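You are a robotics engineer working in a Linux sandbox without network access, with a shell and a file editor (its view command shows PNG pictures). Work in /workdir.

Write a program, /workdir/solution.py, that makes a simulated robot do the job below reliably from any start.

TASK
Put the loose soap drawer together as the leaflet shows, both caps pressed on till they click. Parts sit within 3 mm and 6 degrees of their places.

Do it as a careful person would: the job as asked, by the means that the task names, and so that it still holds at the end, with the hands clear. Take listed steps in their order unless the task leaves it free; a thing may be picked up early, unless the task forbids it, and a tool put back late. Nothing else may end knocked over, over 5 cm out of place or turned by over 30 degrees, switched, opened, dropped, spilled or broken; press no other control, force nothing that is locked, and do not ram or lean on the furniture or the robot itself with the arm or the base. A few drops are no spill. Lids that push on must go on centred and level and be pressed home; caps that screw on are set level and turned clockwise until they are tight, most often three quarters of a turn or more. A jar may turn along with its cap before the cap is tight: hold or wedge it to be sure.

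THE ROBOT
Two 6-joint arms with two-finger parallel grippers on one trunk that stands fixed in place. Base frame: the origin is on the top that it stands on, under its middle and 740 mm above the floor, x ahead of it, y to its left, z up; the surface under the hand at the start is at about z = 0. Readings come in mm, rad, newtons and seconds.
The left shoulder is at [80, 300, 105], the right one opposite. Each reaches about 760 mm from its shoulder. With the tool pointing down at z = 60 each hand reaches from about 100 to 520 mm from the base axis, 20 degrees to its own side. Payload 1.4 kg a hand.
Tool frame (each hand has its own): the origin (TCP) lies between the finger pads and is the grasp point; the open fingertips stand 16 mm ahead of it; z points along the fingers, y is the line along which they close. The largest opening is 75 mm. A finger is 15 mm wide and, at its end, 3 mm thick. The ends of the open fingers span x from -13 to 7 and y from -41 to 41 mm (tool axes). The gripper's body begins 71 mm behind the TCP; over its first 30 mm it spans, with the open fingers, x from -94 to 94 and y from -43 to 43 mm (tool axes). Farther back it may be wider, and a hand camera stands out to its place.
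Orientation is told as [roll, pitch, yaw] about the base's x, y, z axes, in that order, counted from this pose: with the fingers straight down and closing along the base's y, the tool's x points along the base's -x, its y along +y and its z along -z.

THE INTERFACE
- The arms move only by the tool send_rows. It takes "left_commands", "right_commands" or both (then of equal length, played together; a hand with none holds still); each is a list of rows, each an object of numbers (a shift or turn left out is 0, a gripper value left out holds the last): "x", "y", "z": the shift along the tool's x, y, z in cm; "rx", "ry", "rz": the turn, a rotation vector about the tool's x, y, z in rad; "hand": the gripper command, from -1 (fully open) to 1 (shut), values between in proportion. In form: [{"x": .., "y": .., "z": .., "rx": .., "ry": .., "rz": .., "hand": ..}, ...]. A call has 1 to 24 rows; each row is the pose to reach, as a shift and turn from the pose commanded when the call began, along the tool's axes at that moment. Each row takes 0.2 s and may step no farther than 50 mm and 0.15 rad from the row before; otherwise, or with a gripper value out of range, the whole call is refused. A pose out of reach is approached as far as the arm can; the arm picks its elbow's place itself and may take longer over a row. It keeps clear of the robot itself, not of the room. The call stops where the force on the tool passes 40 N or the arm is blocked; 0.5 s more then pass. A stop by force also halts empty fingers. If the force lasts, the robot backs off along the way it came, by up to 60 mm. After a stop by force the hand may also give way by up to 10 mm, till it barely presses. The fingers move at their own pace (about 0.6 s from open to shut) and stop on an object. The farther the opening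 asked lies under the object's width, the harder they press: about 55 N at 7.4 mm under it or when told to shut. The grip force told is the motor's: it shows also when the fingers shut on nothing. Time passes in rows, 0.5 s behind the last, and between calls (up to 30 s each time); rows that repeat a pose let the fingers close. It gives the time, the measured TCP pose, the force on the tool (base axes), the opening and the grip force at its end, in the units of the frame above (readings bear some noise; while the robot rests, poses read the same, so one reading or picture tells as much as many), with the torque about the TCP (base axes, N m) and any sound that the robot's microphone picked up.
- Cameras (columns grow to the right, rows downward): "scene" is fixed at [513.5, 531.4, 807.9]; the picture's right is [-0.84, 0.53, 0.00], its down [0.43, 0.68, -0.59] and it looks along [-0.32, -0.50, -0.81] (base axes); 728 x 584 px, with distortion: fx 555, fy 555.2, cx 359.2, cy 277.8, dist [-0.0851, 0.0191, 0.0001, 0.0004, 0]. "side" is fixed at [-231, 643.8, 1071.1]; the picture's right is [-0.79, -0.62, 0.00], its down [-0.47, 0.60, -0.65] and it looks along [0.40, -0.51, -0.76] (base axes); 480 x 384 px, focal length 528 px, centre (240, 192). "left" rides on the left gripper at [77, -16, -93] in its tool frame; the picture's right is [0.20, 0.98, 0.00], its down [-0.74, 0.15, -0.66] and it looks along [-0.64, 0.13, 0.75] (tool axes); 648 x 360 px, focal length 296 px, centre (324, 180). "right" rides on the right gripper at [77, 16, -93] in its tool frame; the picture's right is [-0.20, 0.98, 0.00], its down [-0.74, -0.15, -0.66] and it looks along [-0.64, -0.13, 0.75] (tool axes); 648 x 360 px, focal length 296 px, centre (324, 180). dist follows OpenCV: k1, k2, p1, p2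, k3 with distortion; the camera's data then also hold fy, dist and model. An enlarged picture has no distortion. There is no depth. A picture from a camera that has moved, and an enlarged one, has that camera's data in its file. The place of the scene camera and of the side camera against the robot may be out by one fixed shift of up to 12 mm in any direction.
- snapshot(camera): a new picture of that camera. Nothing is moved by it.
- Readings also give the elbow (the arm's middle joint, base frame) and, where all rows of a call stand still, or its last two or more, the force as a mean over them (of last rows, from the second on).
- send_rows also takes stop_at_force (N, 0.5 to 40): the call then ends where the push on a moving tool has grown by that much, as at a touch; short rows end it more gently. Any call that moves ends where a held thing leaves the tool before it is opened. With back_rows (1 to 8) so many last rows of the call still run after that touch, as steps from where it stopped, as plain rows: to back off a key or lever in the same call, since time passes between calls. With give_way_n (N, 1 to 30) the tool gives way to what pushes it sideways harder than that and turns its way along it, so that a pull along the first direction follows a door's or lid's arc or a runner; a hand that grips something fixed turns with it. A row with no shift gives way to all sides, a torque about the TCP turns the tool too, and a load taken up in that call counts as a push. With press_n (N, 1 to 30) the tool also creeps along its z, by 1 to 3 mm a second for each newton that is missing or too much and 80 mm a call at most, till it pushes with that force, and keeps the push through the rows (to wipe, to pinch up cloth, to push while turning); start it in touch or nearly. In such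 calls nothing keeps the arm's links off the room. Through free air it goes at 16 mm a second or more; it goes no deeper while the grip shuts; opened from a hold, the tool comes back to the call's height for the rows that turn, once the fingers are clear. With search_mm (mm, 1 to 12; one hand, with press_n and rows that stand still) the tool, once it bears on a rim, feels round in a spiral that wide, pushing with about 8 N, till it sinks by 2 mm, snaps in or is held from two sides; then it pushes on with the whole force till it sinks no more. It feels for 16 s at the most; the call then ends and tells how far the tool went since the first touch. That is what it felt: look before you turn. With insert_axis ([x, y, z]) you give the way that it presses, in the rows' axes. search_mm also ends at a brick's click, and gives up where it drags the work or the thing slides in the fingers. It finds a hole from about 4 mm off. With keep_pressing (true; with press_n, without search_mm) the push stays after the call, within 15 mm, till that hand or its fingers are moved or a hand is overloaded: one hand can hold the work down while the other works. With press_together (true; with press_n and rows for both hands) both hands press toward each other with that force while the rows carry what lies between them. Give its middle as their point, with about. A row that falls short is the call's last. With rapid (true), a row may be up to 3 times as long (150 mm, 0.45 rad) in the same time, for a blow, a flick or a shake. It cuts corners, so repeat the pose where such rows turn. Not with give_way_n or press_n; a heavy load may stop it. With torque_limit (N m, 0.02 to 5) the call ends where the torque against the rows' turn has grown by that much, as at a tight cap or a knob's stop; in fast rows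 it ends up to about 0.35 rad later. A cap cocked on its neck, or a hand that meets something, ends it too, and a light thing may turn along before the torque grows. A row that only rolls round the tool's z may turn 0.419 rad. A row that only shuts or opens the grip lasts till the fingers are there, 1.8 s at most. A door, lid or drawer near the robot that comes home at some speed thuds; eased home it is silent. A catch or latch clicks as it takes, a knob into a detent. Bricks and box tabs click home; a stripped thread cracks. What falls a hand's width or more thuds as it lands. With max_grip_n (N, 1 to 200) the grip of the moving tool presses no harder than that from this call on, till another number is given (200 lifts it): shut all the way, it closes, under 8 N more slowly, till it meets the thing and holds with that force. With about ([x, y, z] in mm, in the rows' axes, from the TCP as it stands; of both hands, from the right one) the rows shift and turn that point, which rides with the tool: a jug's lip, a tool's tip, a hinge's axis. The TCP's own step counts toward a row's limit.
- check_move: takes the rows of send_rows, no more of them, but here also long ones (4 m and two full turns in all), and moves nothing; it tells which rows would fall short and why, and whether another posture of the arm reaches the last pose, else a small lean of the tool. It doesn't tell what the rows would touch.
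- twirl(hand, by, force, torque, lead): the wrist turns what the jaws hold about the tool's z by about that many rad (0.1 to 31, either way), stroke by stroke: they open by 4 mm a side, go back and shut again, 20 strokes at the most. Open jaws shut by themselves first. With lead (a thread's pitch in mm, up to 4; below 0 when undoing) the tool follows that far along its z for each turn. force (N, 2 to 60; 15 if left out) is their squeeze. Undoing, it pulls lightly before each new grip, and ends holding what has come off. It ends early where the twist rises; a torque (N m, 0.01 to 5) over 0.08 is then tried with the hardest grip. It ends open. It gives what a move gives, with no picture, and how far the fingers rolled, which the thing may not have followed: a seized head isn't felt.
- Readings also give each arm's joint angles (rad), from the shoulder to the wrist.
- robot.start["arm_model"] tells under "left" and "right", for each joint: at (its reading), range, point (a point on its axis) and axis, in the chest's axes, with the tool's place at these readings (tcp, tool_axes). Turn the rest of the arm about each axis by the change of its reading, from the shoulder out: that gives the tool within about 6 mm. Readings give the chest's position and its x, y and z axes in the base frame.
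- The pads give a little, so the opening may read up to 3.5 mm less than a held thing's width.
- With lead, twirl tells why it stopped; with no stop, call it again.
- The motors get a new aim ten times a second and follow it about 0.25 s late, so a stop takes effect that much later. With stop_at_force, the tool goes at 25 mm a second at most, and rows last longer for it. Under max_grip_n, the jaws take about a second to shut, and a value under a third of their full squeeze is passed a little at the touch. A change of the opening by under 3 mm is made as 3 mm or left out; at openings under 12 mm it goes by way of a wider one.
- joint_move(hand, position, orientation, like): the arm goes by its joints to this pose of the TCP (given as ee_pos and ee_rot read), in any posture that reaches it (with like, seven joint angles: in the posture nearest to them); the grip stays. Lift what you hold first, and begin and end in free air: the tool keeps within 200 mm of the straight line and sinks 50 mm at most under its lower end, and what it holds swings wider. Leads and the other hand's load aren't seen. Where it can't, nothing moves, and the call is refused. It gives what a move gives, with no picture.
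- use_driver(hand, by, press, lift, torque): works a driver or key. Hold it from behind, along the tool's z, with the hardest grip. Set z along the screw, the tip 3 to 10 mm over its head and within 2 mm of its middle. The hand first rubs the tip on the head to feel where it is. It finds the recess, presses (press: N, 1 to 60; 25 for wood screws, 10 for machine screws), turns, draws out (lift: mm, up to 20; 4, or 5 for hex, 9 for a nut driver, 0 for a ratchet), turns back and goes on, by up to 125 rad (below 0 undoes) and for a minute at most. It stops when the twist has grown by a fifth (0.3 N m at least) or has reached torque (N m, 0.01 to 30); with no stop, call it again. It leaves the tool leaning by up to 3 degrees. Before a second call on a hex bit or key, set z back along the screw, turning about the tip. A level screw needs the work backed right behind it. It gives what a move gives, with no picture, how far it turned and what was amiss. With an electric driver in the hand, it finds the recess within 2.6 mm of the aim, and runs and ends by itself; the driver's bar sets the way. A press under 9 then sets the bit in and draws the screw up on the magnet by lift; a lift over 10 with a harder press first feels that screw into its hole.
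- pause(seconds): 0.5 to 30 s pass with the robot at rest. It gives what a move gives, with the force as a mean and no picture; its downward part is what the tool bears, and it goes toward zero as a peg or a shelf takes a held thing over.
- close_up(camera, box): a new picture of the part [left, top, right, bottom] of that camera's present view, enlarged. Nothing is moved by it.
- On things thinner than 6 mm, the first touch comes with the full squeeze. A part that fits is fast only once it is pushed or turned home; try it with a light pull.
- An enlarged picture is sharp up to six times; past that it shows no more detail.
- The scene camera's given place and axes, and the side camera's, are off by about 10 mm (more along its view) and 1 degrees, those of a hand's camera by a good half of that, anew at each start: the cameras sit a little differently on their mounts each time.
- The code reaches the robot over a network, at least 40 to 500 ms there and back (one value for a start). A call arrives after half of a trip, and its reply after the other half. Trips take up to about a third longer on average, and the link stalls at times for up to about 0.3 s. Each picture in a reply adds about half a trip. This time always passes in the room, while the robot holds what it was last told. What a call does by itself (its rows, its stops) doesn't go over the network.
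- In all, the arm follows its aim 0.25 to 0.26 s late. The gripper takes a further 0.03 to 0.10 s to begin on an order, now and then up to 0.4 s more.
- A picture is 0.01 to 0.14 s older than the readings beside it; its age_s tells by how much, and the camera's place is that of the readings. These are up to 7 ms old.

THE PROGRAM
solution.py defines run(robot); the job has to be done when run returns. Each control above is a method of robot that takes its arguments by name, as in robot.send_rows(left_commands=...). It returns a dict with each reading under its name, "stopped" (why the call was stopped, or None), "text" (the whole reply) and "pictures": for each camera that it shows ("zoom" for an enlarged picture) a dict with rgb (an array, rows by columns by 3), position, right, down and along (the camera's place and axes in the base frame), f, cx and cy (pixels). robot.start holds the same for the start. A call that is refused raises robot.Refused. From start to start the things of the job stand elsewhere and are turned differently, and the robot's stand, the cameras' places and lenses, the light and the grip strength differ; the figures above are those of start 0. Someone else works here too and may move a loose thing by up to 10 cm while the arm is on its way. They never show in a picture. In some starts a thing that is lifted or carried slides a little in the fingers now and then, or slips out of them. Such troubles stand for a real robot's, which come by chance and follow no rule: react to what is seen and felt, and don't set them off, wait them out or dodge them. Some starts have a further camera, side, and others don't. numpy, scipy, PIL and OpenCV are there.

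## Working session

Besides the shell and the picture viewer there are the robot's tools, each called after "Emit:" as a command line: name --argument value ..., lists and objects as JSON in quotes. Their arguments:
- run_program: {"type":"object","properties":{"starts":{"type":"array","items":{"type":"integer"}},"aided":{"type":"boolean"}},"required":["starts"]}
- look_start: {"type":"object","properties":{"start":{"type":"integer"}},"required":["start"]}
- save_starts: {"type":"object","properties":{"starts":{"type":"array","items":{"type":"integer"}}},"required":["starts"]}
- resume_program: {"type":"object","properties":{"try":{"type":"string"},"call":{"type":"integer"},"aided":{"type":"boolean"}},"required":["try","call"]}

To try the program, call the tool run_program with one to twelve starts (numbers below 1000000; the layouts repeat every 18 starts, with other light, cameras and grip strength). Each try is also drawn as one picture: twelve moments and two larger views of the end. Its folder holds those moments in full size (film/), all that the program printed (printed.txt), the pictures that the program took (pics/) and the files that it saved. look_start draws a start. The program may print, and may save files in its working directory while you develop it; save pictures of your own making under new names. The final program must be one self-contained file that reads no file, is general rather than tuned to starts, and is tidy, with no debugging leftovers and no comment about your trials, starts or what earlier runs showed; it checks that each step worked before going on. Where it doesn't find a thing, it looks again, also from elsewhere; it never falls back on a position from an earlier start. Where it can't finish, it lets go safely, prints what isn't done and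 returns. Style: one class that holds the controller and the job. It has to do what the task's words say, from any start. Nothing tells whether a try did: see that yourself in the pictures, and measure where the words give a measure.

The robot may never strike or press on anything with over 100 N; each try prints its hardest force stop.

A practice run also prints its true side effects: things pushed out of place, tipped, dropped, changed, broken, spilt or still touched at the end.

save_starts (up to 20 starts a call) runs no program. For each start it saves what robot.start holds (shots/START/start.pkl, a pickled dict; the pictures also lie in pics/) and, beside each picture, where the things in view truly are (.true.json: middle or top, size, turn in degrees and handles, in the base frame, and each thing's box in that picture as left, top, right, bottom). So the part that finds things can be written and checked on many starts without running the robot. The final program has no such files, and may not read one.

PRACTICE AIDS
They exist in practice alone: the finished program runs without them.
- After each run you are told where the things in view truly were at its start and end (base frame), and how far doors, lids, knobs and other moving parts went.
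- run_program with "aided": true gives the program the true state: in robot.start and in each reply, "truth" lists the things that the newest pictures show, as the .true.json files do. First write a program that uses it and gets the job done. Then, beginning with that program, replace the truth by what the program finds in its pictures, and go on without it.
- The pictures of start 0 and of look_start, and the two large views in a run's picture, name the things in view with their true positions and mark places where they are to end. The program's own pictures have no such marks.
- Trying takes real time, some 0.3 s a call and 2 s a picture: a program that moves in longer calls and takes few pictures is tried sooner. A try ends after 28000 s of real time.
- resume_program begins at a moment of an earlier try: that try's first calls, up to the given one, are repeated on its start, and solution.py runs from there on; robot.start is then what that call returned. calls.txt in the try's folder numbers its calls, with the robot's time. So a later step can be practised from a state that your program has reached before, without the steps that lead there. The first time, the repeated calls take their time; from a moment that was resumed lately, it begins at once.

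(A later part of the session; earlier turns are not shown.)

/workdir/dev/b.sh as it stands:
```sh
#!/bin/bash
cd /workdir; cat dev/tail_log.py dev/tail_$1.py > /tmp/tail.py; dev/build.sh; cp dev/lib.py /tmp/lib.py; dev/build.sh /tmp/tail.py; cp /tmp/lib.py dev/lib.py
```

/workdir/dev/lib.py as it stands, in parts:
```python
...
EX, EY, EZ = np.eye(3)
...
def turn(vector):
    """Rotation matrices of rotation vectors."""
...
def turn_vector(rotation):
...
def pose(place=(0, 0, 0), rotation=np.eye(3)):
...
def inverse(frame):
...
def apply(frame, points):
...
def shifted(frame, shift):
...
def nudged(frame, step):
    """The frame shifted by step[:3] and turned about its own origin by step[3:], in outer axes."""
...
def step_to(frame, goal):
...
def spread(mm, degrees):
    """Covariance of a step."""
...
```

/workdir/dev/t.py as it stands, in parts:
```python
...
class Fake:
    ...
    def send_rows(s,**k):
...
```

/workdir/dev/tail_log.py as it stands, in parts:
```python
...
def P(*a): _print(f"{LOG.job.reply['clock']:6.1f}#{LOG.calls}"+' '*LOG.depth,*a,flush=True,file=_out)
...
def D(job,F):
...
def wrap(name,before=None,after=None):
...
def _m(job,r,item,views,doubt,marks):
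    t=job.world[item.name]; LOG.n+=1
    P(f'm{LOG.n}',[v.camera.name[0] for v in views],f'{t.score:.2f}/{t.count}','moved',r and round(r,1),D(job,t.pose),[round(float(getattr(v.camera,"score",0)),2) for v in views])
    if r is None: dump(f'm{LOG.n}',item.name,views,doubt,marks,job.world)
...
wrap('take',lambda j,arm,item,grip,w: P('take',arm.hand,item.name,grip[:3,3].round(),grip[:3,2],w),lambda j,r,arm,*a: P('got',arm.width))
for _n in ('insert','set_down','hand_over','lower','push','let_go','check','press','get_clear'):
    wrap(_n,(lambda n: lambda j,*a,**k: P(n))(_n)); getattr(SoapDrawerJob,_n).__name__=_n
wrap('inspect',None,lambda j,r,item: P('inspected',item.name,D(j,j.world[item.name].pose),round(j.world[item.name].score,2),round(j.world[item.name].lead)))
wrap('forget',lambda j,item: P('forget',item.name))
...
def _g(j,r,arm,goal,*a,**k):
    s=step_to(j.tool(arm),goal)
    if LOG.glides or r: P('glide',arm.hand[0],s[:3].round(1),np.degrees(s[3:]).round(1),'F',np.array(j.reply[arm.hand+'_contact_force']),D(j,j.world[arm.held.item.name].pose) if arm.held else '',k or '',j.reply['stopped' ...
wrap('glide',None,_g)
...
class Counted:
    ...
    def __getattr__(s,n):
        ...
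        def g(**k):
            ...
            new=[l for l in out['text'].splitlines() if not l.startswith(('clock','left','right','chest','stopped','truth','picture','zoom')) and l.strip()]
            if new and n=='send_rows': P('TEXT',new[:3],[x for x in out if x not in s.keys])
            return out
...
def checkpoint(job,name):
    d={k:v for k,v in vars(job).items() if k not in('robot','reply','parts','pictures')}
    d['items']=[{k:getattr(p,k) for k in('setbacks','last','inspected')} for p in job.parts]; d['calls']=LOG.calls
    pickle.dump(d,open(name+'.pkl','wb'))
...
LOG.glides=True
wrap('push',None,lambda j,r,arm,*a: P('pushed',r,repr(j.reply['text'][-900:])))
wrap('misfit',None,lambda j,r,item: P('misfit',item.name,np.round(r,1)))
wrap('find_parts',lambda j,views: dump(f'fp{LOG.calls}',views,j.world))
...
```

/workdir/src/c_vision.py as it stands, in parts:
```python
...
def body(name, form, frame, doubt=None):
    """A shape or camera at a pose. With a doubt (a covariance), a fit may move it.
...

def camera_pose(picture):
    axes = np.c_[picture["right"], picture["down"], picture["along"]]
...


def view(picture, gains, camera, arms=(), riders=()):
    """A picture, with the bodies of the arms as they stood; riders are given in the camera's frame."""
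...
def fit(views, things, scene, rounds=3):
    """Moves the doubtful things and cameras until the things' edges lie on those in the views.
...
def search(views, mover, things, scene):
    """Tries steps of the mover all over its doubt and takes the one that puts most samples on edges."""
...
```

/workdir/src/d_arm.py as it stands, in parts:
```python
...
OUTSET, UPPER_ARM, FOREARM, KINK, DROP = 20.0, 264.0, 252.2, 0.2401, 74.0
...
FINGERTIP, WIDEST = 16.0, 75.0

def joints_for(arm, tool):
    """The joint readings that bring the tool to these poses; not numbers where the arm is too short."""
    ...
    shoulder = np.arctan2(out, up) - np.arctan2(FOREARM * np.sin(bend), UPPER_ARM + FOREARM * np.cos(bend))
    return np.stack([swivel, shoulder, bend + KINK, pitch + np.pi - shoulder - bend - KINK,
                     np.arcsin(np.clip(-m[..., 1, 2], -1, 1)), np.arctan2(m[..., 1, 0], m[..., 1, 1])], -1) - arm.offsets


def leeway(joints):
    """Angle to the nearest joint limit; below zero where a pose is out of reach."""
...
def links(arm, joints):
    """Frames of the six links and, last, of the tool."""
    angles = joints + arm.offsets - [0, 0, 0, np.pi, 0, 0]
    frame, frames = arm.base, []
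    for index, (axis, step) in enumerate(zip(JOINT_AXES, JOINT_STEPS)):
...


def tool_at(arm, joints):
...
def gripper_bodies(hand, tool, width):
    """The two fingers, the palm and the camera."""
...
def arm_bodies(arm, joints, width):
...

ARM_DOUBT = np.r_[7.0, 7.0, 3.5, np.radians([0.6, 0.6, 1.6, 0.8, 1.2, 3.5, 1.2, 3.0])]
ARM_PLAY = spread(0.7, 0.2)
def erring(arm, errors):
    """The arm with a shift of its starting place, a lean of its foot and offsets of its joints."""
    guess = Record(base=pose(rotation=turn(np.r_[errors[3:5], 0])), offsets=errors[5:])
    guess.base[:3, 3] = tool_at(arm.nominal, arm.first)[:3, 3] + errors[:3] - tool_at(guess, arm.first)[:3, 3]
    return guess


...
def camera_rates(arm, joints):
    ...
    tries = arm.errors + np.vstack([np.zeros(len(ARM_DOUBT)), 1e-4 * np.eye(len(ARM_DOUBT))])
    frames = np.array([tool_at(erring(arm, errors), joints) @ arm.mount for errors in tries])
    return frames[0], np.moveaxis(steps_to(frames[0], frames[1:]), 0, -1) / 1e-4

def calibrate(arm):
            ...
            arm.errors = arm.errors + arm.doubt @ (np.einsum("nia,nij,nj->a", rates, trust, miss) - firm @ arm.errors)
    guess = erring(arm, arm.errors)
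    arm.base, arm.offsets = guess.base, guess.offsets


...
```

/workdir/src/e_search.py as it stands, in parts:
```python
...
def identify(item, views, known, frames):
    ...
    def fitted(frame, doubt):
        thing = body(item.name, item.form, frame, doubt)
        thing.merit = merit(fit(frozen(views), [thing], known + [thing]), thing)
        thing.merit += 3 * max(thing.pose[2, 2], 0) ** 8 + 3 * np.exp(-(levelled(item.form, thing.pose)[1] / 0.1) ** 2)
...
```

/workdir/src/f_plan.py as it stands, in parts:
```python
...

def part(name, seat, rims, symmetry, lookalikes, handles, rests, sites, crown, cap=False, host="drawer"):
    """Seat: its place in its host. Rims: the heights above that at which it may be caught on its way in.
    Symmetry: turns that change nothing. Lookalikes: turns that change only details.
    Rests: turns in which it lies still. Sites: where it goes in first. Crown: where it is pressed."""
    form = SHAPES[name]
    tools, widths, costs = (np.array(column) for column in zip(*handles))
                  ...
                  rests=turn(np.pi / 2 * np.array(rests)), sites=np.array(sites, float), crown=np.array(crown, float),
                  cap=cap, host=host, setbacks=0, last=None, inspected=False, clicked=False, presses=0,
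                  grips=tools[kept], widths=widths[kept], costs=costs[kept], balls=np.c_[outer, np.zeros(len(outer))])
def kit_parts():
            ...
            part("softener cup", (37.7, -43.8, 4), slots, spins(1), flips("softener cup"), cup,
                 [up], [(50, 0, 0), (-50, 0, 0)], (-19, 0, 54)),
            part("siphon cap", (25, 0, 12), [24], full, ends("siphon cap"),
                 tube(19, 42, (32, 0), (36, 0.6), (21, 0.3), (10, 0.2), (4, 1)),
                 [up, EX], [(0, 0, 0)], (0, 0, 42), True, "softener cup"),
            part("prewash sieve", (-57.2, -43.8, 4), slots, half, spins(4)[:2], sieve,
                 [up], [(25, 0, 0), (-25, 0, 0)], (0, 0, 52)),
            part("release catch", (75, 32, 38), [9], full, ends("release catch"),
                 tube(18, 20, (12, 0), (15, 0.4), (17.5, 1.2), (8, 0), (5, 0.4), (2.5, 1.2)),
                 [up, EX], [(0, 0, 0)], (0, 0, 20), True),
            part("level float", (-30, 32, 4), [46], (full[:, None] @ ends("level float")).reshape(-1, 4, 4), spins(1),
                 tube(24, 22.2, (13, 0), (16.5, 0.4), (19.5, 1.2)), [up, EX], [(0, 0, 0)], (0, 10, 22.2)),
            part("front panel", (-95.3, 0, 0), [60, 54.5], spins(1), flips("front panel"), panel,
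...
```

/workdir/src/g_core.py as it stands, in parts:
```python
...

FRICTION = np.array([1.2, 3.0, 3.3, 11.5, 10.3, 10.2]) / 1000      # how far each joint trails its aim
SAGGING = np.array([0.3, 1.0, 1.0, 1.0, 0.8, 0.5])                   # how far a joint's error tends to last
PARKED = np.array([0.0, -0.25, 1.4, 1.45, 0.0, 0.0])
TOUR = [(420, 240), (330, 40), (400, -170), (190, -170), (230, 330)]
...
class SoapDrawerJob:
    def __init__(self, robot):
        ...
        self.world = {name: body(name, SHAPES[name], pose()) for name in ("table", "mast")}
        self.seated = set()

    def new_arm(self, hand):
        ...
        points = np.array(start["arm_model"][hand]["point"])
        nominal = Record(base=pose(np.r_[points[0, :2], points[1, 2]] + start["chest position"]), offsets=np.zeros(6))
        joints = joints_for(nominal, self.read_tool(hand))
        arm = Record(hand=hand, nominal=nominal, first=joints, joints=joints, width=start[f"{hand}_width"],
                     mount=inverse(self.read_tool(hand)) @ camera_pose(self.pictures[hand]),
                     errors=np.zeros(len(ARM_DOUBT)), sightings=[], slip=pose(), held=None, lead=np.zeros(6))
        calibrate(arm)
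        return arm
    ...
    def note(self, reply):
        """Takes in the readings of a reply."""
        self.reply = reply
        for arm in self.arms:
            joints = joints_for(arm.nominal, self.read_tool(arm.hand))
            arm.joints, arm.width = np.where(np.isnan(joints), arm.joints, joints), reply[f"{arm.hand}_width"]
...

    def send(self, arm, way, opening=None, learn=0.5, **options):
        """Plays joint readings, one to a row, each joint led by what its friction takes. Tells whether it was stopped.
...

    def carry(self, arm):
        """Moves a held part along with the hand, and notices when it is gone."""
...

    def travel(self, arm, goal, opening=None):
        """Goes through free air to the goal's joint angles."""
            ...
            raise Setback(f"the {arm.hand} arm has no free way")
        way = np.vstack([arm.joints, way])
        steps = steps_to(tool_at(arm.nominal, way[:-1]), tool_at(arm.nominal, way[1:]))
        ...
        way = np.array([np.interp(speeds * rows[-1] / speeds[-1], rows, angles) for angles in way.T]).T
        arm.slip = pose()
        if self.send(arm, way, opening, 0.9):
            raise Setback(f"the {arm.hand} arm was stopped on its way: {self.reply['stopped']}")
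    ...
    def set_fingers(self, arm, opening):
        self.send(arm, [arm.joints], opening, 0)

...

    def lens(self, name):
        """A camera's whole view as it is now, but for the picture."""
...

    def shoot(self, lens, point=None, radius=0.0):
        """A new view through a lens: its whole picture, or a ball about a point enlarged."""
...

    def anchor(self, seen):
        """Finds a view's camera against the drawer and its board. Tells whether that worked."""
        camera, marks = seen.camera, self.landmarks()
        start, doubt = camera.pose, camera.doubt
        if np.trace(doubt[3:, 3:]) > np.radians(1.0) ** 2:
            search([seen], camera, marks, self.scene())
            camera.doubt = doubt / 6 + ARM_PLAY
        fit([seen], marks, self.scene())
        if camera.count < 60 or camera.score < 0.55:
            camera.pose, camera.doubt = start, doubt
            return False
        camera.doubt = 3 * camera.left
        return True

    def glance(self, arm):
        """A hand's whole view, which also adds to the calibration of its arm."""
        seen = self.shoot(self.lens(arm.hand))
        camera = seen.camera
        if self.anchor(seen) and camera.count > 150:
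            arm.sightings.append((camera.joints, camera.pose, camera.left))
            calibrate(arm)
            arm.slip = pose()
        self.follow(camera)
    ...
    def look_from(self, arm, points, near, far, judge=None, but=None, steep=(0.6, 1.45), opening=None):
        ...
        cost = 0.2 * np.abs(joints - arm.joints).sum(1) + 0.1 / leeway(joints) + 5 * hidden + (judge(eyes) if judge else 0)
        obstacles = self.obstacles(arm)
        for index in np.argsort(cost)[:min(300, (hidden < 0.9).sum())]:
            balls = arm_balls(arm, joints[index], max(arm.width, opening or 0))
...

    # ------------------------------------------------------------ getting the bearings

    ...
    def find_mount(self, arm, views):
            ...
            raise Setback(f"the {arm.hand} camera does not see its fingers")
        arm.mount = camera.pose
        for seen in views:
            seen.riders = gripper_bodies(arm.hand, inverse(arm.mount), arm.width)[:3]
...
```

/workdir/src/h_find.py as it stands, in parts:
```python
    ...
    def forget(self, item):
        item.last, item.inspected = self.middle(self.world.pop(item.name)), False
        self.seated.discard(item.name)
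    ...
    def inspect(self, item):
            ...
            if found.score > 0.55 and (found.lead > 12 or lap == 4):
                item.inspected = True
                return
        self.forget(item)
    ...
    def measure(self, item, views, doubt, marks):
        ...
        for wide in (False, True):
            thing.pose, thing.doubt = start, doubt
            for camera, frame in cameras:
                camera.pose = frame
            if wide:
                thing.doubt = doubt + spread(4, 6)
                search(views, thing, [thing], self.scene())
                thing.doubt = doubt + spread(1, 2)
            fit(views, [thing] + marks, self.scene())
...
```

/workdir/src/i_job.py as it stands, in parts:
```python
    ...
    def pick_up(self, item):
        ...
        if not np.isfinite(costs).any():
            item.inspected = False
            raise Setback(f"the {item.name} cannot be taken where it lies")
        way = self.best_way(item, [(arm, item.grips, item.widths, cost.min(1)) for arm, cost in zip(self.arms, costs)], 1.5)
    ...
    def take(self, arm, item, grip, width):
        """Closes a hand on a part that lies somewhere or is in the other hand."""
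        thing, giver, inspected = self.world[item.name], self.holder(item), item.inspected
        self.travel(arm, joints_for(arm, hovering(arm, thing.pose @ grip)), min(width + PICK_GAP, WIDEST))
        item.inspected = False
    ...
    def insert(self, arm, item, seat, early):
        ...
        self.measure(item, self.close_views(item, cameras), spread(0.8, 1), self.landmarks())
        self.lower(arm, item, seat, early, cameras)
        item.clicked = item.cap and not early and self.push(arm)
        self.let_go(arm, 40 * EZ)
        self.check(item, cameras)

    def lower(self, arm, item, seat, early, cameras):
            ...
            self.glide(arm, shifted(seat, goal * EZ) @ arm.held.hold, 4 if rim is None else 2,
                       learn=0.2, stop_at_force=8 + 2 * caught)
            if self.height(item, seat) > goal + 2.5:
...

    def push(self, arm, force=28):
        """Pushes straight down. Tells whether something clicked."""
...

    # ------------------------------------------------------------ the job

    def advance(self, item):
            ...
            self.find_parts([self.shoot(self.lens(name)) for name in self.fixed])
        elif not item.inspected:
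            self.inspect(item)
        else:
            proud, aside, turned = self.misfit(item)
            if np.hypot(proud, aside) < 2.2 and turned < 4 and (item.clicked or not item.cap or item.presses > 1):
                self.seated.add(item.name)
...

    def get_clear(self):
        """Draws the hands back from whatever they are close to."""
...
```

```bash
cd /workdir && python - <<'E'
def sub(f,*pairs):
    s=open(f).read()
    for a,b in zip(pairs[::2],pairs[1::2]):
        assert a in s,(f,a)
        s=s.replace(a,b)
    open(f,'w').write(s)
def cut(f,a,b,new):
    s=open(f).read(); i=s.index(a); j=s.index(b,i) if b else len(s); open(f,'w').write(s[:i]+new+s[j:])
open('dev/ed.py','w').write('''def sub(f,*pairs):
    s=open(f).read()
    for a,b in zip(pairs[::2],pairs[1::2]):
        assert a in s,(f,a)
        s=s.replace(a,b)
    open(f,'w').write(s)
def cut(f,a,b,new):
    s=open(f).read(); i=s.index(a); j=s.index(b,i) if b else len(s); open(f,'w').write(s[:i]+new+s[j:])
''')
sub('src/d_arm.py','''def joints_for(arm, tool):''','''def droop(arm, angles):
    """How far the joints give under the arm's weight, which their readings do not show."""
    pitch = angles[..., 1:4].sum(-1) - np.pi
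    give = np.zeros(angles.shape)
    give[..., 1], give[..., 3] = 0.005 * np.sin(angles[..., 1]), -0.010 * np.sin(pitch)
    give[..., 4] = -0.0085 * np.sin(angles[..., 4]) * np.cos(pitch)
    return arm.soft * give


def joints_for(arm, tool):''',
'''    return np.stack([swivel, shoulder, bend + KINK, pitch + np.pi - shoulder - bend - KINK,
                     np.arcsin(np.clip(-m[..., 1, 2], -1, 1)), np.arctan2(m[..., 1, 0], m[..., 1, 1])], -1) - arm.offsets
''','''    angles = np.stack([swivel, shoulder, bend + KINK, pitch + np.pi - shoulder - bend - KINK,
                       np.arcsin(np.clip(-m[..., 1, 2], -1, 1)), np.arctan2(m[..., 1, 0], m[..., 1, 1])], -1)
    return angles - droop(arm, angles) - arm.offsets
''',
'''    angles = joints + arm.offsets - [0, 0, 0, np.pi, 0, 0]
''','''    angles = joints + arm.offsets + droop(arm, joints + arm.offsets) - [0, 0, 0, np.pi, 0, 0]
''',
"np.radians([0.6, 0.6, 1.6, 0.8, 1.2, 3.5, 1.2, 3.0])]","np.radians([0.6, 0.6, 1.6, 0.8, 1.2, 3.5, 1.2, 3.0]), [0.5] * 3, [0.008] * 3]",
'''    """The arm with a shift of its starting place, a lean of its foot and offsets of its joints."""
    guess = Record(base=pose(rotation=turn(np.r_[errors[3:5], 0])), offsets=errors[5:])
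''','''    """The arm with a shift of its starting place, a lean of its foot, offsets of its joints and of its camera."""
    guess = Record(base=pose(rotation=turn(np.r_[errors[3:5], 0])), offsets=errors[5:11], soft=True,
                   mount=nudged(pose(), errors[11:]) @ arm.seen_mount)
''',
'''    frames = np.array([tool_at(erring(arm, errors), joints) @ arm.mount for errors in tries])
''','''    guesses = [erring(arm, errors) for errors in tries]
    frames = np.array([tool_at(guess, joints) @ guess.mount for guess in guesses])
''',
'''    guess = erring(arm, arm.errors)
    arm.base, arm.offsets = guess.base, guess.offsets
''','''    vars(arm).update(vars(erring(arm, arm.errors)))
''')
sub('src/g_core.py','start["chest position"]), offsets=np.zeros(6))','start["chest position"]),\n                         offsets=np.zeros(6), soft=False)',
"                     mount=inverse(self.read_tool(hand))","                     seen_mount=inverse(self.read_tool(hand))",
"held=None, lead=np.zeros(6))","held=None,\n                     lead=np.zeros(6), moves=0)",
"        arm.mount = camera.pose\n","        arm.seen_mount = camera.pose\n        calibrate(arm)\n",
"        self.seated = set()\n","        self.seated, self.clicks = set(), 0\n",
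"        self.reply = reply\n","        self.reply = reply\n        self.clicks += any(sound in str(reply.get(\"heard\")) for sound in (\"snap\", \"click\"))\n")
cut('src/g_core.py','FRICTION = ','PARKED = ','FRICTION = np.array([0.7, 2.5, 1.2, 6.8, 7.5, 8.2]) / 1000      # how far each joint trails its aim\n')
cut('src/g_core.py','    def send(','    def carry(','''    def send(self, arm, way, opening=None, touching=False, **options):
        """Plays joint readings, one to a row, each joint led by what its friction takes. Tells whether it was stopped.

        Rows count from the arm's aim, which is not told: it is taken to lie ahead of the readings by the lead.
        What free moves fall short by corrects that guess, the less the more of them there have been."""
        way, aims, base = np.vstack([way] + [way[-1]] * 3), [], tool_at(arm.nominal, arm.joints + arm.lead)
        lead, arm.lead = arm.lead, np.zeros(6)
        for joints, step in zip(way, np.diff(way, axis=0, prepend=[arm.joints])):
            lead = np.clip(lead + 6 * step, -FRICTION, FRICTION)
            aims.append(tool_at(arm.nominal, joints + lead))
        for first in range(0, len(aims), 24):
            moves = inverse(base) @ np.array(aims[first:first + 24])
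            rows = [dict(zip(("x", "y", "z", "rx", "ry", "rz"), np.r_[move[:3, 3] / 10, turn_vector(move)].tolist()))
                    for move in moves]
            if opening is not None:
                rows[0]["hand"] = float(np.clip(1 - 2 * opening / WIDEST, -1, 1))
            try:
                self.note(self.robot.send_rows(**{f"{arm.hand}_commands": rows}, **options))
            except self.robot.Refused as refusal:
                raise Setback(f"a move was refused: {refusal}") from None
            base = base @ moves[-1]
            if self.reply["stopped"]:
                arm.moves = 0
                break
        else:
            arm.moves += 1
            learned = 0.1 if touching else max(1 / arm.moves, 0.25)
            arm.lead = lead + (1 - learned) * np.clip(way[-1] - arm.joints, -0.025, 0.025)
        self.carry(arm)
        return bool(self.reply["stopped"])

''')
cut('src/g_core.py','    def travel(','        way = np.vstack([arm.joints, way])','''    def way_to(self, arm, goal, opening=None):
        """A free way to the goal's joint angles, or None. The other arm makes room if it can."""
        other, width, load = self.other(arm), max(arm.width, opening or 0), self.load(arm)
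        yielding = goal is not PARKED and not other.held
        if yielding and clearance(arm_balls(arm, goal, width, load), self.bodies(other), 50) < 45:
            self.park(other)
        way = route(arm, goal, width, load, self.obstacles(arm))
        if way is None and yielding:
            self.park(other)
            way = route(arm, goal, width, load, self.obstacles(arm))
        return way

    def travel(self, arm, goal, opening=None, way=None):
        """Goes through free air to the goal's joint angles."""
        if not leeway(goal) > 0:
            raise Setback(f"the {arm.hand} arm cannot reach")
        way = self.way_to(arm, goal, opening) if way is None else way
        if way is None:
            raise Setback(f"the {arm.hand} arm has no free way")
''')
sub('src/g_core.py',"        arm.slip = pose()\n        if self.send(arm, way, opening, 0.9):","        arm.slip, arm.moves = pose(), 0\n        if self.send(arm, way, opening):",
"self.send(arm, [arm.joints], opening, 0)","self.send(arm, [arm.joints], opening, True)")
cut('src/g_core.py','    def lens(','    def shoot(','''    def lens(self, name, joints=None):
        """A camera's whole view as it is now, or with its arm at other joint angles, but for the picture."""
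        arm = next((arm for arm in self.arms if arm.hand == name), None)
        arms = [thing for each in self.arms if each is not arm for thing in self.bodies(each)]
        if arm is None:
            return view(self.pictures[name], self.gains[name], Record(**vars(self.fixed[name]), arm=None), arms)
        joints = arm.joints if joints is None else joints
        camera = expected_camera(arm, joints)
        camera.pose, camera.joints, camera.arm = arm.slip @ camera.pose, joints, arm
        riders = gripper_bodies(name, inverse(arm.mount), arm.width)[:3]
        return view(self.pictures[name], self.gains[name], camera, arms + arm_bodies(arm, joints, 0)[4:7], riders)

''')
cut('src/g_core.py','    def anchor(','    def glance(','''    def anchor(self, seen):
        """Finds a view's camera against the drawer and its board. Tells whether that worked."""
        camera, marks, found = seen.camera, self.landmarks(), []
        start, doubt = camera.pose, camera.doubt
        for wide in (False, True)[int(np.trace(doubt[3:, 3:]) > np.radians(1.0) ** 2):]:
            camera.pose, camera.doubt = start, doubt
            if wide:
                camera.doubt = doubt + spread(2.5, 0.5)
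                search([seen], camera, marks, self.scene())
                camera.doubt = doubt / 6 + ARM_PLAY
            fit([seen], marks, self.scene())
            found.append(dict(vars(camera), score=camera.score - 0.02 * len(found)))
            if camera.score > 0.82:
                break
        vars(camera).update(max(found, key=lambda state: state["score"]))
        if camera.count < 60 or camera.score < 0.55:
            camera.pose, camera.doubt = start, doubt
            return False
        camera.doubt = 3 * camera.left
        return True

''')
cut('src/g_core.py','        obstacles = self.obstacles(arm)\n        for index in np.argsort(cost)','    # ------------------------------------------------------------ getting','''        obstacles, choices = self.obstacles(arm), []
        for index in np.argsort(cost)[:min(300, (hidden < 0.9).sum())]:
            balls = arm_balls(arm, joints[index], max(arm.width, opening or 0))
            if clearance(balls, others, 47) > 46 and clearance(balls, obstacles, 26) > 25:
                share = self.shows(self.lens(arm.hand, joints[index]), points, but)
                choices += [(cost[index] + 5 * (1 - share - hidden[index]), index)] * bool(share)
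            if len(choices) > 7:
                break
        for _, index in sorted(choices)[:3]:
            way = self.way_to(arm, joints[index], opening)
            if way is not None:
                self.travel(arm, joints[index], opening, way)
                return True
        return False

''')

sub('src/c_vision.py','''def camera_pose(''','''def unspun(doubt, item, frame):
    """The doubt about a part's pose, without the spin of a round one about its own axis."""
    keep = np.eye(6)
    keep[3:, 3:] -= 0.999 * np.outer(frame[:3, 2], frame[:3, 2]) * item.round
    return keep @ doubt @ keep


def camera_pose(''')
sub('src/e_search.py',"thing = body(item.name, item.form, frame, doubt)\n        thing.merit","thing = body(item.name, item.form, frame, unspun(doubt, item, frame))\n        thing.merit")
sub('src/h_find.py',"thing.pose, thing.doubt = start, doubt\n","thing.pose, thing.doubt = start, unspun(doubt, item, start)\n",
"thing.doubt = doubt + spread(4, 6)","thing.doubt = unspun(doubt + spread(4, 6), item, start)",
"thing.doubt = doubt + spread(1, 2)","thing.doubt = unspun(doubt + spread(1, 2), item, thing.pose)",
"                item.inspected = True\n","                item.views = views\n",
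"item.last, item.inspected = self.middle(self.world.pop(item.name)), False","item.last, item.views, item.clicked = self.middle(self.world.pop(item.name)), None, False")
sub('src/f_plan.py',"inspected=False, ","views=None, ","cap=cap, host=host,","cap=cap, host=host, round=len(symmetry) > 12, play=spread([play, play, 0.15], [0.1, 0.1, play]),\n                 ",
'crown, cap=False, host="drawer"):','crown, play=0.2, cap=False, host="drawer"):',
"(-19, 0, 54)),","(-19, 0, 54), 0.8),","(0, 0, 42), True, \"softener cup\")","(0, 0, 42), cap=True, host=\"softener cup\")","(0, 0, 52)),","(0, 0, 52), 0.8),","(0, 0, 20), True)","(0, 0, 20), cap=True)","(0, 10, 22.2)),","(0, 9, 22.2), 0.8),",
"Crown: where it is pressed.\"\"\"","Crown: where it is pressed.\n    Play: how far it may lie to the side in its seat.\"\"\"")

sub('src/i_job.py',"item.inspected = False\n            raise","item.views = None\n            raise",
"self.holder(item), item.inspected\n","self.holder(item), bool(item.views)\n","        item.inspected = False\n        for back","        item.views, item.clicked = None, False\n        for back",
"                       learn=0.2, stop_at_force","                       touching=True, stop_at_force",
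'''        self.lower(arm, item, seat, early, cameras)
        item.clicked = item.cap and not early and self.push(arm)
        self.let_go(arm, 40 * EZ)
        self.check(item, cameras)
''','''        clicks = self.clicks
        self.lower(arm, item, seat, early, cameras)
        for force in (16, 30) if item.cap and not early else ():
            if self.clicks == clicks:
                self.push(arm, self.height(item, seat), force)
        item.clicked = self.clicks > clicks
        self.let_go(arm, 40 * EZ)
        self.world[item.name].pose = seat
        views = self.close_views(item, cameras)
        self.measure(item, views, spread(1.5, 2), self.landmarks())
        item.views = views if len({seen.camera.name for seen in views}) > 1 else None
''',"elif not item.inspected:","elif not item.views:")
cut('src/i_job.py','    def push(','    # ------------------------------------------------------------ the job','''    def push(self, arm, gap, force):
        """Pushes straight down across a gap until the soft arm bears with a force."""
        self.back_off(arm, -(gap + 0.7 * force + 3) * EZ, pace=2.5, touching=True, stop_at_force=force)

    def press(self, item, proud):
        """Presses a part that stands proud of its seat home with the shut fingertips."""
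        thing, obstacles = self.world[item.name], self.scene(item.name) + [OUTSIDE]
        choices = [(cost.min(), index, tools[cost.argmin()]) for index, (tools, cost) in
                   enumerate(press_poses(arm, thing.pose, item.crown, obstacles) for arm in self.arms)]
        cost, index, tool = min(choices, key=lambda choice: choice[0])
        if cost == np.inf:
            raise Setback(f"the {item.name} cannot be pressed")
        arm, clicks, item.views = self.arms[index], self.clicks, None
        self.travel(arm, joints_for(arm, shifted(tool, 25 * EZ)), 0)
        self.glance(arm)
        self.settle(arm, shifted(tool, 6 * EZ), 1.3)
        self.push(arm, proud + 6, 30 if item.cap else 6 + 6 * item.presses)
        item.clicked |= self.clicks > clicks
        thing.pose = shifted(thing.pose, -proud * EZ)
        self.back_off(arm, (proud + 30) * EZ)

    def misfit(self, item):
        """How far a part stands proud of its seat, how far to the side of it, and by how many degrees it is turned."""
        frames, seat = self.world[item.name].pose @ item.symmetry, self.seat_of(item)
        cosine = (np.einsum("nij,ij->n", frames[:, :3, :3], seat[:3, :3]) - 1) / 2
        frame = frames[cosine.argmax()]
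        cosine = frame[:3, 2] @ seat[:3, 2] if item.round else cosine.max()
        shift = (apply(frame, item.form.middle[None]) - apply(seat, item.form.middle[None]))[0]
        return shift[2], np.linalg.norm(shift[:2]), np.degrees(np.arccos(min(cosine, 1)))

    def sits(self, item):
        """Whether a part's last views show it in its seat about as well as anywhere. If so, it is taken to be there."""
        thing, (proud, aside, turned) = self.world[item.name], self.misfit(item)
        if np.hypot(proud, aside) > 6 or turned > 9 or (item.cap and not item.clicked and item.presses < 2):
            return False
        seated = body(item.name, item.form, self.seat_of(item), item.play)
        seated.benefit = thing.benefit
        fit(frozen(item.views), [seated], self.scene(item.name) + [seated])
        if seated.score > thing.score - 0.06 or item.clicked or (np.hypot(proud, aside) < 1.6 and turned < 3):
            self.world[item.name] = body(item.name, item.form, seated.pose)
            return True
        return False

''')
cut('src/i_job.py','''        else:
            proud, aside''','    def get_clear(','''        elif self.sits(item):
            self.seated.add(item.name)
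        else:
            proud, aside, turned = self.misfit(item)
            item.presses += 1
            if -3 < proud < min(item.rims) - 2 and aside < 4 and turned < 8 and item.presses < 4:
                self.press(item, max(proud, 0))
            else:
                item.presses = 0
                self.pick_up(item)

''')
sub('dev/tail_log.py',"'push','let_go','check','press'","'push','let_go','press'","[v.camera.name[0] for v in views]","''.join(v.camera.name[:2]+' ' for v in views)","round(j.world[item.name].lead)","np.round(j.world[item.name].lead)",
"wrap('push',None,lambda j,r,arm,*a: P('pushed',r,repr(j.reply['text'][-900:])))","""wrap('sits',None,lambda j,r,item: r and P('SITS',item.name,D(j,j.world[item.name].pose)))
_travel=SoapDrawerJob.travel
def travel(self,arm,goal,*a,**k):
    try: return _travel(self,arm,goal,*a,**k)
    except Setback as e: P('travel',arm.hand,e,goal,arm.joints,[l for l in self.reply['text'].splitlines() if not l.startswith(('clock','left_','right_','chest'))]); raise
SoapDrawerJob.travel=travel
wrap('glance',None,lambda j,r,arm: P('glance',arm.hand[0],f'{r.camera.score:.2f}/{r.camera.count}',np.round(step_to(tool_at(arm,arm.joints),j.tool(arm))[:3],1)))""",
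"P('TEXT',new[:3],[x for x in out if x not in s.keys])","P('TEXT',new[:3])","('setbacks','last','inspected')","('setbacks','last','clicked','presses')","j.reply['stopped'] or '')","(j.reply['stopped'] or '')[:70])",
"wrap('misfit',None,lambda j,r,item: P('misfit',item.name,np.round(r,1)))","wrap('misfit',None,lambda j,r,item: r[1]<20 and P('misfit',item.name,np.round(r,1)))")
E
dev/b.sh a
```

```text
(no output)
```

Emit:
run_program --starts '[3,4,8,10]'

```text
start 3: the program ran to its end; ended at 1377 s after 625 calls; force stops 0; side effects: none; picture: runs/017_start3/film.png
truly, at the start (base frame, mm): long divider middle [332.0, 204.0, 40.0], turned -89.0 degrees; short divider middle [390.0, 310.0, 40.0], turned -89.0 degrees; liquid gate middle [310.0, 308.0, 40.0], turned -89.0 degrees; softener cup middle [309.0, -97.0, 39.0], turned -89.0 degrees; prewash sieve middle [292.0, -284.0, 35.0], turned -100.0 degrees; level float middle [143.0, 254.0, 11.0], turned -157.0 degrees; drawer front panel middle [444.0, -159.0, 47.0], turned -89.0 degrees; siphon cap middle [360.0, -161.0, 33.0], turned -89.0 degrees; release catch middle [260.0, -206.0, 22.0], turned 57.0 degrees; soap drawer middle [346.0, 59.0, 42.0], turned -89.0 degrees; soap drawer parts board middle [336.0, 59.0, 12.0], turned -89.0 degrees; soap drawer leaflet middle [599.0, 90.0, 133.0], turned -92.0 degrees; small yellow t-shirt middle [260.0, 544.0, 30.0], its own corners (two of the hem, then the upper outer ends) [[207.0, 527.0, 1.0], [218.0, 590.0, 1.0], [240.0, 639.0, 1.0], [305.0, 528.0, 1.0]], the middle of its top edge [247.0, 595.0, 33.0], 21% lying open
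truly, at the end (base frame, mm): long divider middle [346.0, 47.0, 44.0], turned -89.0 degrees; short divider middle [324.0, 16.0, 44.0], turned 92.0 degrees; liquid gate middle [395.0, 91.0, 44.0], turned 91.0 degrees; softener cup middle [386.0, 16.0, 43.0], turned -89.0 degrees; prewash sieve middle [290.0, 16.0, 42.0], turned 91.0 degrees; level float middle [143.0, 254.0, 11.0], turned -157.0 degrees; drawer front panel middle [444.0, -159.0, 47.0], turned -89.0 degrees; siphon cap middle [411.0, 16.0, 49.0], turned -78.0 degrees; release catch middle [420.0, 93.0, 60.0], turned 141.0 degrees; hand towel middle [104.0, -535.0, 433.0], its own corners [[-17.0, -541.0, 305.0], [222.0, -543.0, 307.0], [220.0, -520.0, 315.0], [-14.0, -530.0, 316.0]], 6% lying open; soap drawer middle [346.0, 59.0, 42.0], turned -89.0 degrees; small yellow t-shirt middle [260.0, 544.0, 30.0], its own corners (two of the hem, then the upper outer ends) [[207.0, 527.0, 1.0], [218.0, 590.0, 1.0], [240.0, 639.0, 1.0], [305.0, 528.0, 1.0]], the middle of its top edge [247.0, 595.0, 33.0], 21% lying open; soap drawer parts board middle [336.0, 59.0, 12.0], turned -89.0 degrees; soap drawer leaflet middle [599.0, 90.0, 133.0], turned -92.0 degrees
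507 the siphon cap is not as it seemed
606 the siphon cap is not as it seemed
672 the siphon cap is not as it seemed
731 the siphon cap is not as it seemed
868 not found: siphon cap
980 the siphon cap is not as it seemed
1085 the siphon cap is not as it seemed
1303 the left arm fell short
seated 7 cpu 175

start 4: the program ran to its end; ended at 572 s after 352 calls; force stops 0; side effects: none; picture: runs/017_start4/film.png
truly, at the start (base frame, mm): long divider middle [295.0, 140.0, 40.0], turned -83.0 degrees; short divider middle [341.0, 252.0, 40.0], turned -83.0 degrees; liquid gate middle [261.0, 242.0, 40.0], turned -83.0 degrees; softener cup middle [268.0, -182.0, 39.0], turned 6.0 degrees; prewash sieve middle [309.0, -318.0, 38.0], turned 1.0 degrees; level float middle [116.0, 173.0, 11.0], turned 62.0 degrees; drawer front panel middle [445.0, -208.0, 47.0], turned -83.0 degrees; siphon cap middle [362.0, -219.0, 33.0], turned -83.0 degrees; release catch middle [395.0, -274.0, 22.0], turned 53.0 degrees; small yellow t-shirt middle [186.0, 471.0, 30.0], its own corners (two of the hem, then the upper outer ends) [[135.0, 448.0, 1.0], [139.0, 512.0, 1.0], [156.0, 563.0, 1.0], [233.0, 459.0, 1.0]], the middle of its top edge [168.0, 520.0, 33.0], 21% lying open; soap drawer middle [324.0, -2.0, 42.0], turned -83.0 degrees; soap drawer parts board middle [314.0, -3.0, 12.0], turned -83.0 degrees; soap drawer leaflet middle [585.0, -21.0, 133.0], turned -84.0 degrees
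truly, at the end (base frame, mm): long divider middle [325.0, -14.0, 44.0], turned -83.0 degrees; short divider middle [307.0, -47.0, 44.0], turned -82.0 degrees; liquid gate middle [369.0, 36.0, 44.0], turned -82.0 degrees; softener cup middle [366.0, -42.0, 43.0], turned -83.0 degrees; prewash sieve middle [273.0, -53.0, 42.0], turned 97.0 degrees; level float middle [116.0, 173.0, 11.0], turned 62.0 degrees; drawer front panel middle [445.0, -208.0, 47.0], turned -83.0 degrees; siphon cap middle [391.0, -39.0, 49.0], turned -55.0 degrees; release catch middle [394.0, 39.0, 60.0], turned 66.0 degrees; small yellow t-shirt middle [186.0, 471.0, 30.0], its own corners (two of the hem, then the upper outer ends) [[135.0, 448.0, 1.0], [139.0, 512.0, 1.0], [156.0, 563.0, 1.0], [233.0, 459.0, 1.0]], the middle of its top edge [168.0, 520.0, 33.0], 21% lying open; hand towel middle [148.0, -619.0, 433.0], its own corners [[29.0, -637.0, 305.0], [266.0, -614.0, 307.0], [261.0, -591.0, 315.0], [31.0, -626.0, 316.0]], 6% lying open; soap drawer middle [324.0, -2.0, 42.0], turned -83.0 degrees; soap drawer parts board middle [314.0, -3.0, 12.0], turned -83.0 degrees; soap drawer leaflet middle [585.0, -21.0, 133.0], turned -84.0 degrees
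239 the right arm fell short
552 the left arm fell short
553 the left arm fell short
554 the left arm fell short
555 the left arm fell short
556 the left arm fell short
558 the left arm fell short
559 the left arm fell short
seated 7 cpu 68

start 8: the program ran to its end; ended at 412 s after 280 calls; force stops 0; side effects: soap drawer long divider is still touched; picture: runs/017_start8/film.png
truly, at the start (base frame, mm): long divider middle [409.0, 176.0, 40.0], turned -104.0 degrees; short divider middle [493.0, 263.0, 40.0], turned -104.0 degrees; liquid gate middle [415.0, 282.0, 40.0], turned -104.0 degrees; softener cup middle [320.0, -138.0, 39.0], turned -155.0 degrees; prewash sieve middle [225.0, -255.0, 38.0], turned 121.0 degrees; level float middle [281.0, 322.0, 11.0], turned 56.0 degrees; drawer front panel middle [419.0, -204.0, 47.0], turned -104.0 degrees; siphon cap middle [417.0, 135.0, 22.0], turned -22.0 degrees; release catch middle [286.0, -273.0, 22.0], turned -115.0 degrees; small yellow t-shirt middle [430.0, 523.0, 30.0], its own corners (two of the hem, then the upper outer ends) [[374.0, 520.0, 1.0], [401.0, 578.0, 1.0], [436.0, 620.0, 1.0], [469.0, 495.0, 1.0]], the middle of its top edge [431.0, 575.0, 33.0], 21% lying open; soap drawer middle [383.0, 33.0, 42.0], turned -104.0 degrees; soap drawer parts board middle [373.0, 35.0, 12.0], turned -104.0 degrees; soap drawer leaflet middle [642.0, -13.0, 133.0], turned -106.0 degrees
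truly, at the end (base frame, mm): long divider middle [371.0, -302.0, 267.0], turned 88.0 degrees; short divider middle [493.0, 263.0, 40.0], turned -104.0 degrees; liquid gate middle [416.0, 282.0, 40.0], turned -104.0 degrees; softener cup middle [320.0, -138.0, 39.0], turned -155.0 degrees; prewash sieve middle [225.0, -255.0, 38.0], turned 121.0 degrees; level float middle [281.0, 322.0, 11.0], turned 56.0 degrees; drawer front panel middle [419.0, -204.0, 47.0], turned -104.0 degrees; siphon cap middle [417.0, 130.0, 21.0], turned -96.0 degrees; release catch middle [286.0, -273.0, 22.0], turned -115.0 degrees; small yellow t-shirt middle [430.0, 523.0, 30.0], its own corners (two of the hem, then the upper outer ends) [[374.0, 520.0, 1.0], [401.0, 578.0, 1.0], [436.0, 620.0, 1.0], [469.0, 495.0, 1.0]], the middle of its top edge [431.0, 575.0, 33.0], 21% lying open; soap drawer middle [383.0, 33.0, 42.0], turned -104.0 degrees; hand towel middle [-8.0, -475.0, 433.0], its own corners [[-126.0, -449.0, 305.0], [103.0, -515.0, 307.0], [107.0, -492.0, 315.0], [-120.0, -439.0, 316.0]], 6% lying open; soap drawer parts board middle [373.0, 35.0, 12.0], turned -104.0 degrees
258 the long divider does not go in
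309 the long divider is not seen where it should be
318 the long divider is not seen where it should be
326 the long divider is not seen where it should be
334 the long divider is not seen where it should be
342 the long divider is not seen where it should be
359 the long divider is not seen where it should be
368 the long divider is not seen where it should be
seated 0 cpu 60

start 10: the program ran to its end; ended at 273 s after 157 calls; force stops 0; side effects: none; picture: runs/017_start10/film.png
truly, at the start (base frame, mm): long divider middle [352.0, 152.0, 40.0], turned -91.0 degrees; short divider middle [413.0, 256.0, 40.0], turned -91.0 degrees; liquid gate middle [333.0, 257.0, 40.0], turned -91.0 degrees; softener cup middle [354.0, -166.0, 39.0], turned -14.0 degrees; prewash sieve middle [285.0, -267.0, 38.0], turned -91.0 degrees; level float middle [201.0, 294.0, 11.0], turned 120.0 degrees; drawer front panel middle [449.0, -215.0, 47.0], turned -91.0 degrees; siphon cap middle [262.0, -208.0, 22.0], turned -20.0 degrees; release catch middle [499.0, -275.0, 9.0], turned 91.0 degrees; small yellow t-shirt middle [293.0, 495.0, 30.0], its own corners (two of the hem, then the upper outer ends) [[238.0, 479.0, 1.0], [252.0, 542.0, 1.0], [276.0, 591.0, 1.0], [337.0, 476.0, 1.0]], the middle of its top edge [282.0, 546.0, 33.0], 21% lying open; soap drawer middle [359.0, 7.0, 42.0], turned -91.0 degrees; soap drawer parts board middle [349.0, 7.0, 12.0], turned -91.0 degrees; soap drawer leaflet middle [622.0, -8.0, 133.0], turned -90.0 degrees; shower head body middle [573.0, 288.0, -169.0], turned -91.0 degrees; shower head parts board middle [579.0, 288.0, -198.0], turned -91.0 degrees; spray plate middle [621.0, 132.0, -194.0], turned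 -91.0 degrees
truly, at the end (base frame, mm): long divider middle [359.0, -5.0, 44.0], turned -91.0 degrees; short divider middle [416.0, 256.0, 39.0], turned -91.0 degrees; liquid gate middle [383.0, 232.0, 20.0], turned -90.0 degrees; softener cup middle [354.0, -166.0, 39.0], turned -14.0 degrees; prewash sieve middle [285.0, -267.0, 38.0], turned -91.0 degrees; level float middle [201.0, 294.0, 11.0], turned 120.0 degrees; drawer front panel middle [449.0, -215.0, 47.0], turned -91.0 degrees; siphon cap middle [266.0, -212.0, 21.0], turned -39.0 degrees; release catch middle [499.0, -275.0, 9.0], turned 91.0 degrees; small yellow t-shirt middle [293.0, 495.0, 30.0], its own corners (two of the hem, then the upper outer ends) [[238.0, 479.0, 1.0], [252.0, 542.0, 1.0], [276.0, 591.0, 1.0], [337.0, 476.0, 1.0]], the middle of its top edge [282.0, 546.0, 33.0], 21% lying open; hand towel middle [96.0, -578.0, 433.0], its own corners [[-25.0, -579.0, 305.0], [213.0, -590.0, 307.0], [212.0, -567.0, 315.0], [-22.0, -568.0, 316.0]], 6% lying open; soap drawer middle [359.0, 7.0, 42.0], turned -91.0 degrees; soap drawer parts board middle [349.0, 7.0, 12.0], turned -91.0 degrees
140 the liquid gate has slipped from the left hand
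161 the liquid gate cannot be taken where it lies
173 the liquid gate cannot be taken where it lies
183 the liquid gate cannot be taken where it lies
194 the liquid gate cannot be taken where it lies
205 the liquid gate cannot be taken where it lies
215 the liquid gate cannot be taken where it lies
230 the liquid gate cannot be taken where it lies
seated 1 cpu 44
```

```bash
cd /workdir; ls; wc -l src/*.py dev/*.py
```

```text
dev
pics
runs
shots
solution.py
src
start0
tools_view.py
v
   197 src/a_geom.py
    67 src/b_shapes.py
   254 src/c_vision.py
   190 src/d_arm.py
   251 src/e_search.py
   255 src/f_plan.py
   375 src/g_core.py
   132 src/h_find.py
   301 src/i_job.py
    11 dev/c1.py
     9 dev/c2.py
    30 dev/cal0.py
    25 dev/cal1.py
    29 dev/cal2.py
    28 dev/cal3.py
    15 dev/core.py
     8 dev/ed.py
    33 dev/fin.py
     9 dev/fr.py
    25 dev/fr2.py
    11 dev/fr3.py
    21 dev/fr4.py
    15 dev/fr5.py
    33 dev/kin.py
    24 dev/ld.py
  2036 dev/lib.py
    23 dev/m0.py
    73 dev/m1.py
     5 dev/m2.py
    36 dev/mini.py
     9 dev/mont.py
    36 dev/par.py
    37 dev/pl0.py
    22 dev/rect.py
    37 dev/sv.py
    16 dev/sv2.py
    13 dev/t.py
     5 dev/tail_a.py
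    21 dev/tail_f.py
    95 dev/tail_log.py
     7 dev/tail_survey.py
  4819 total
```

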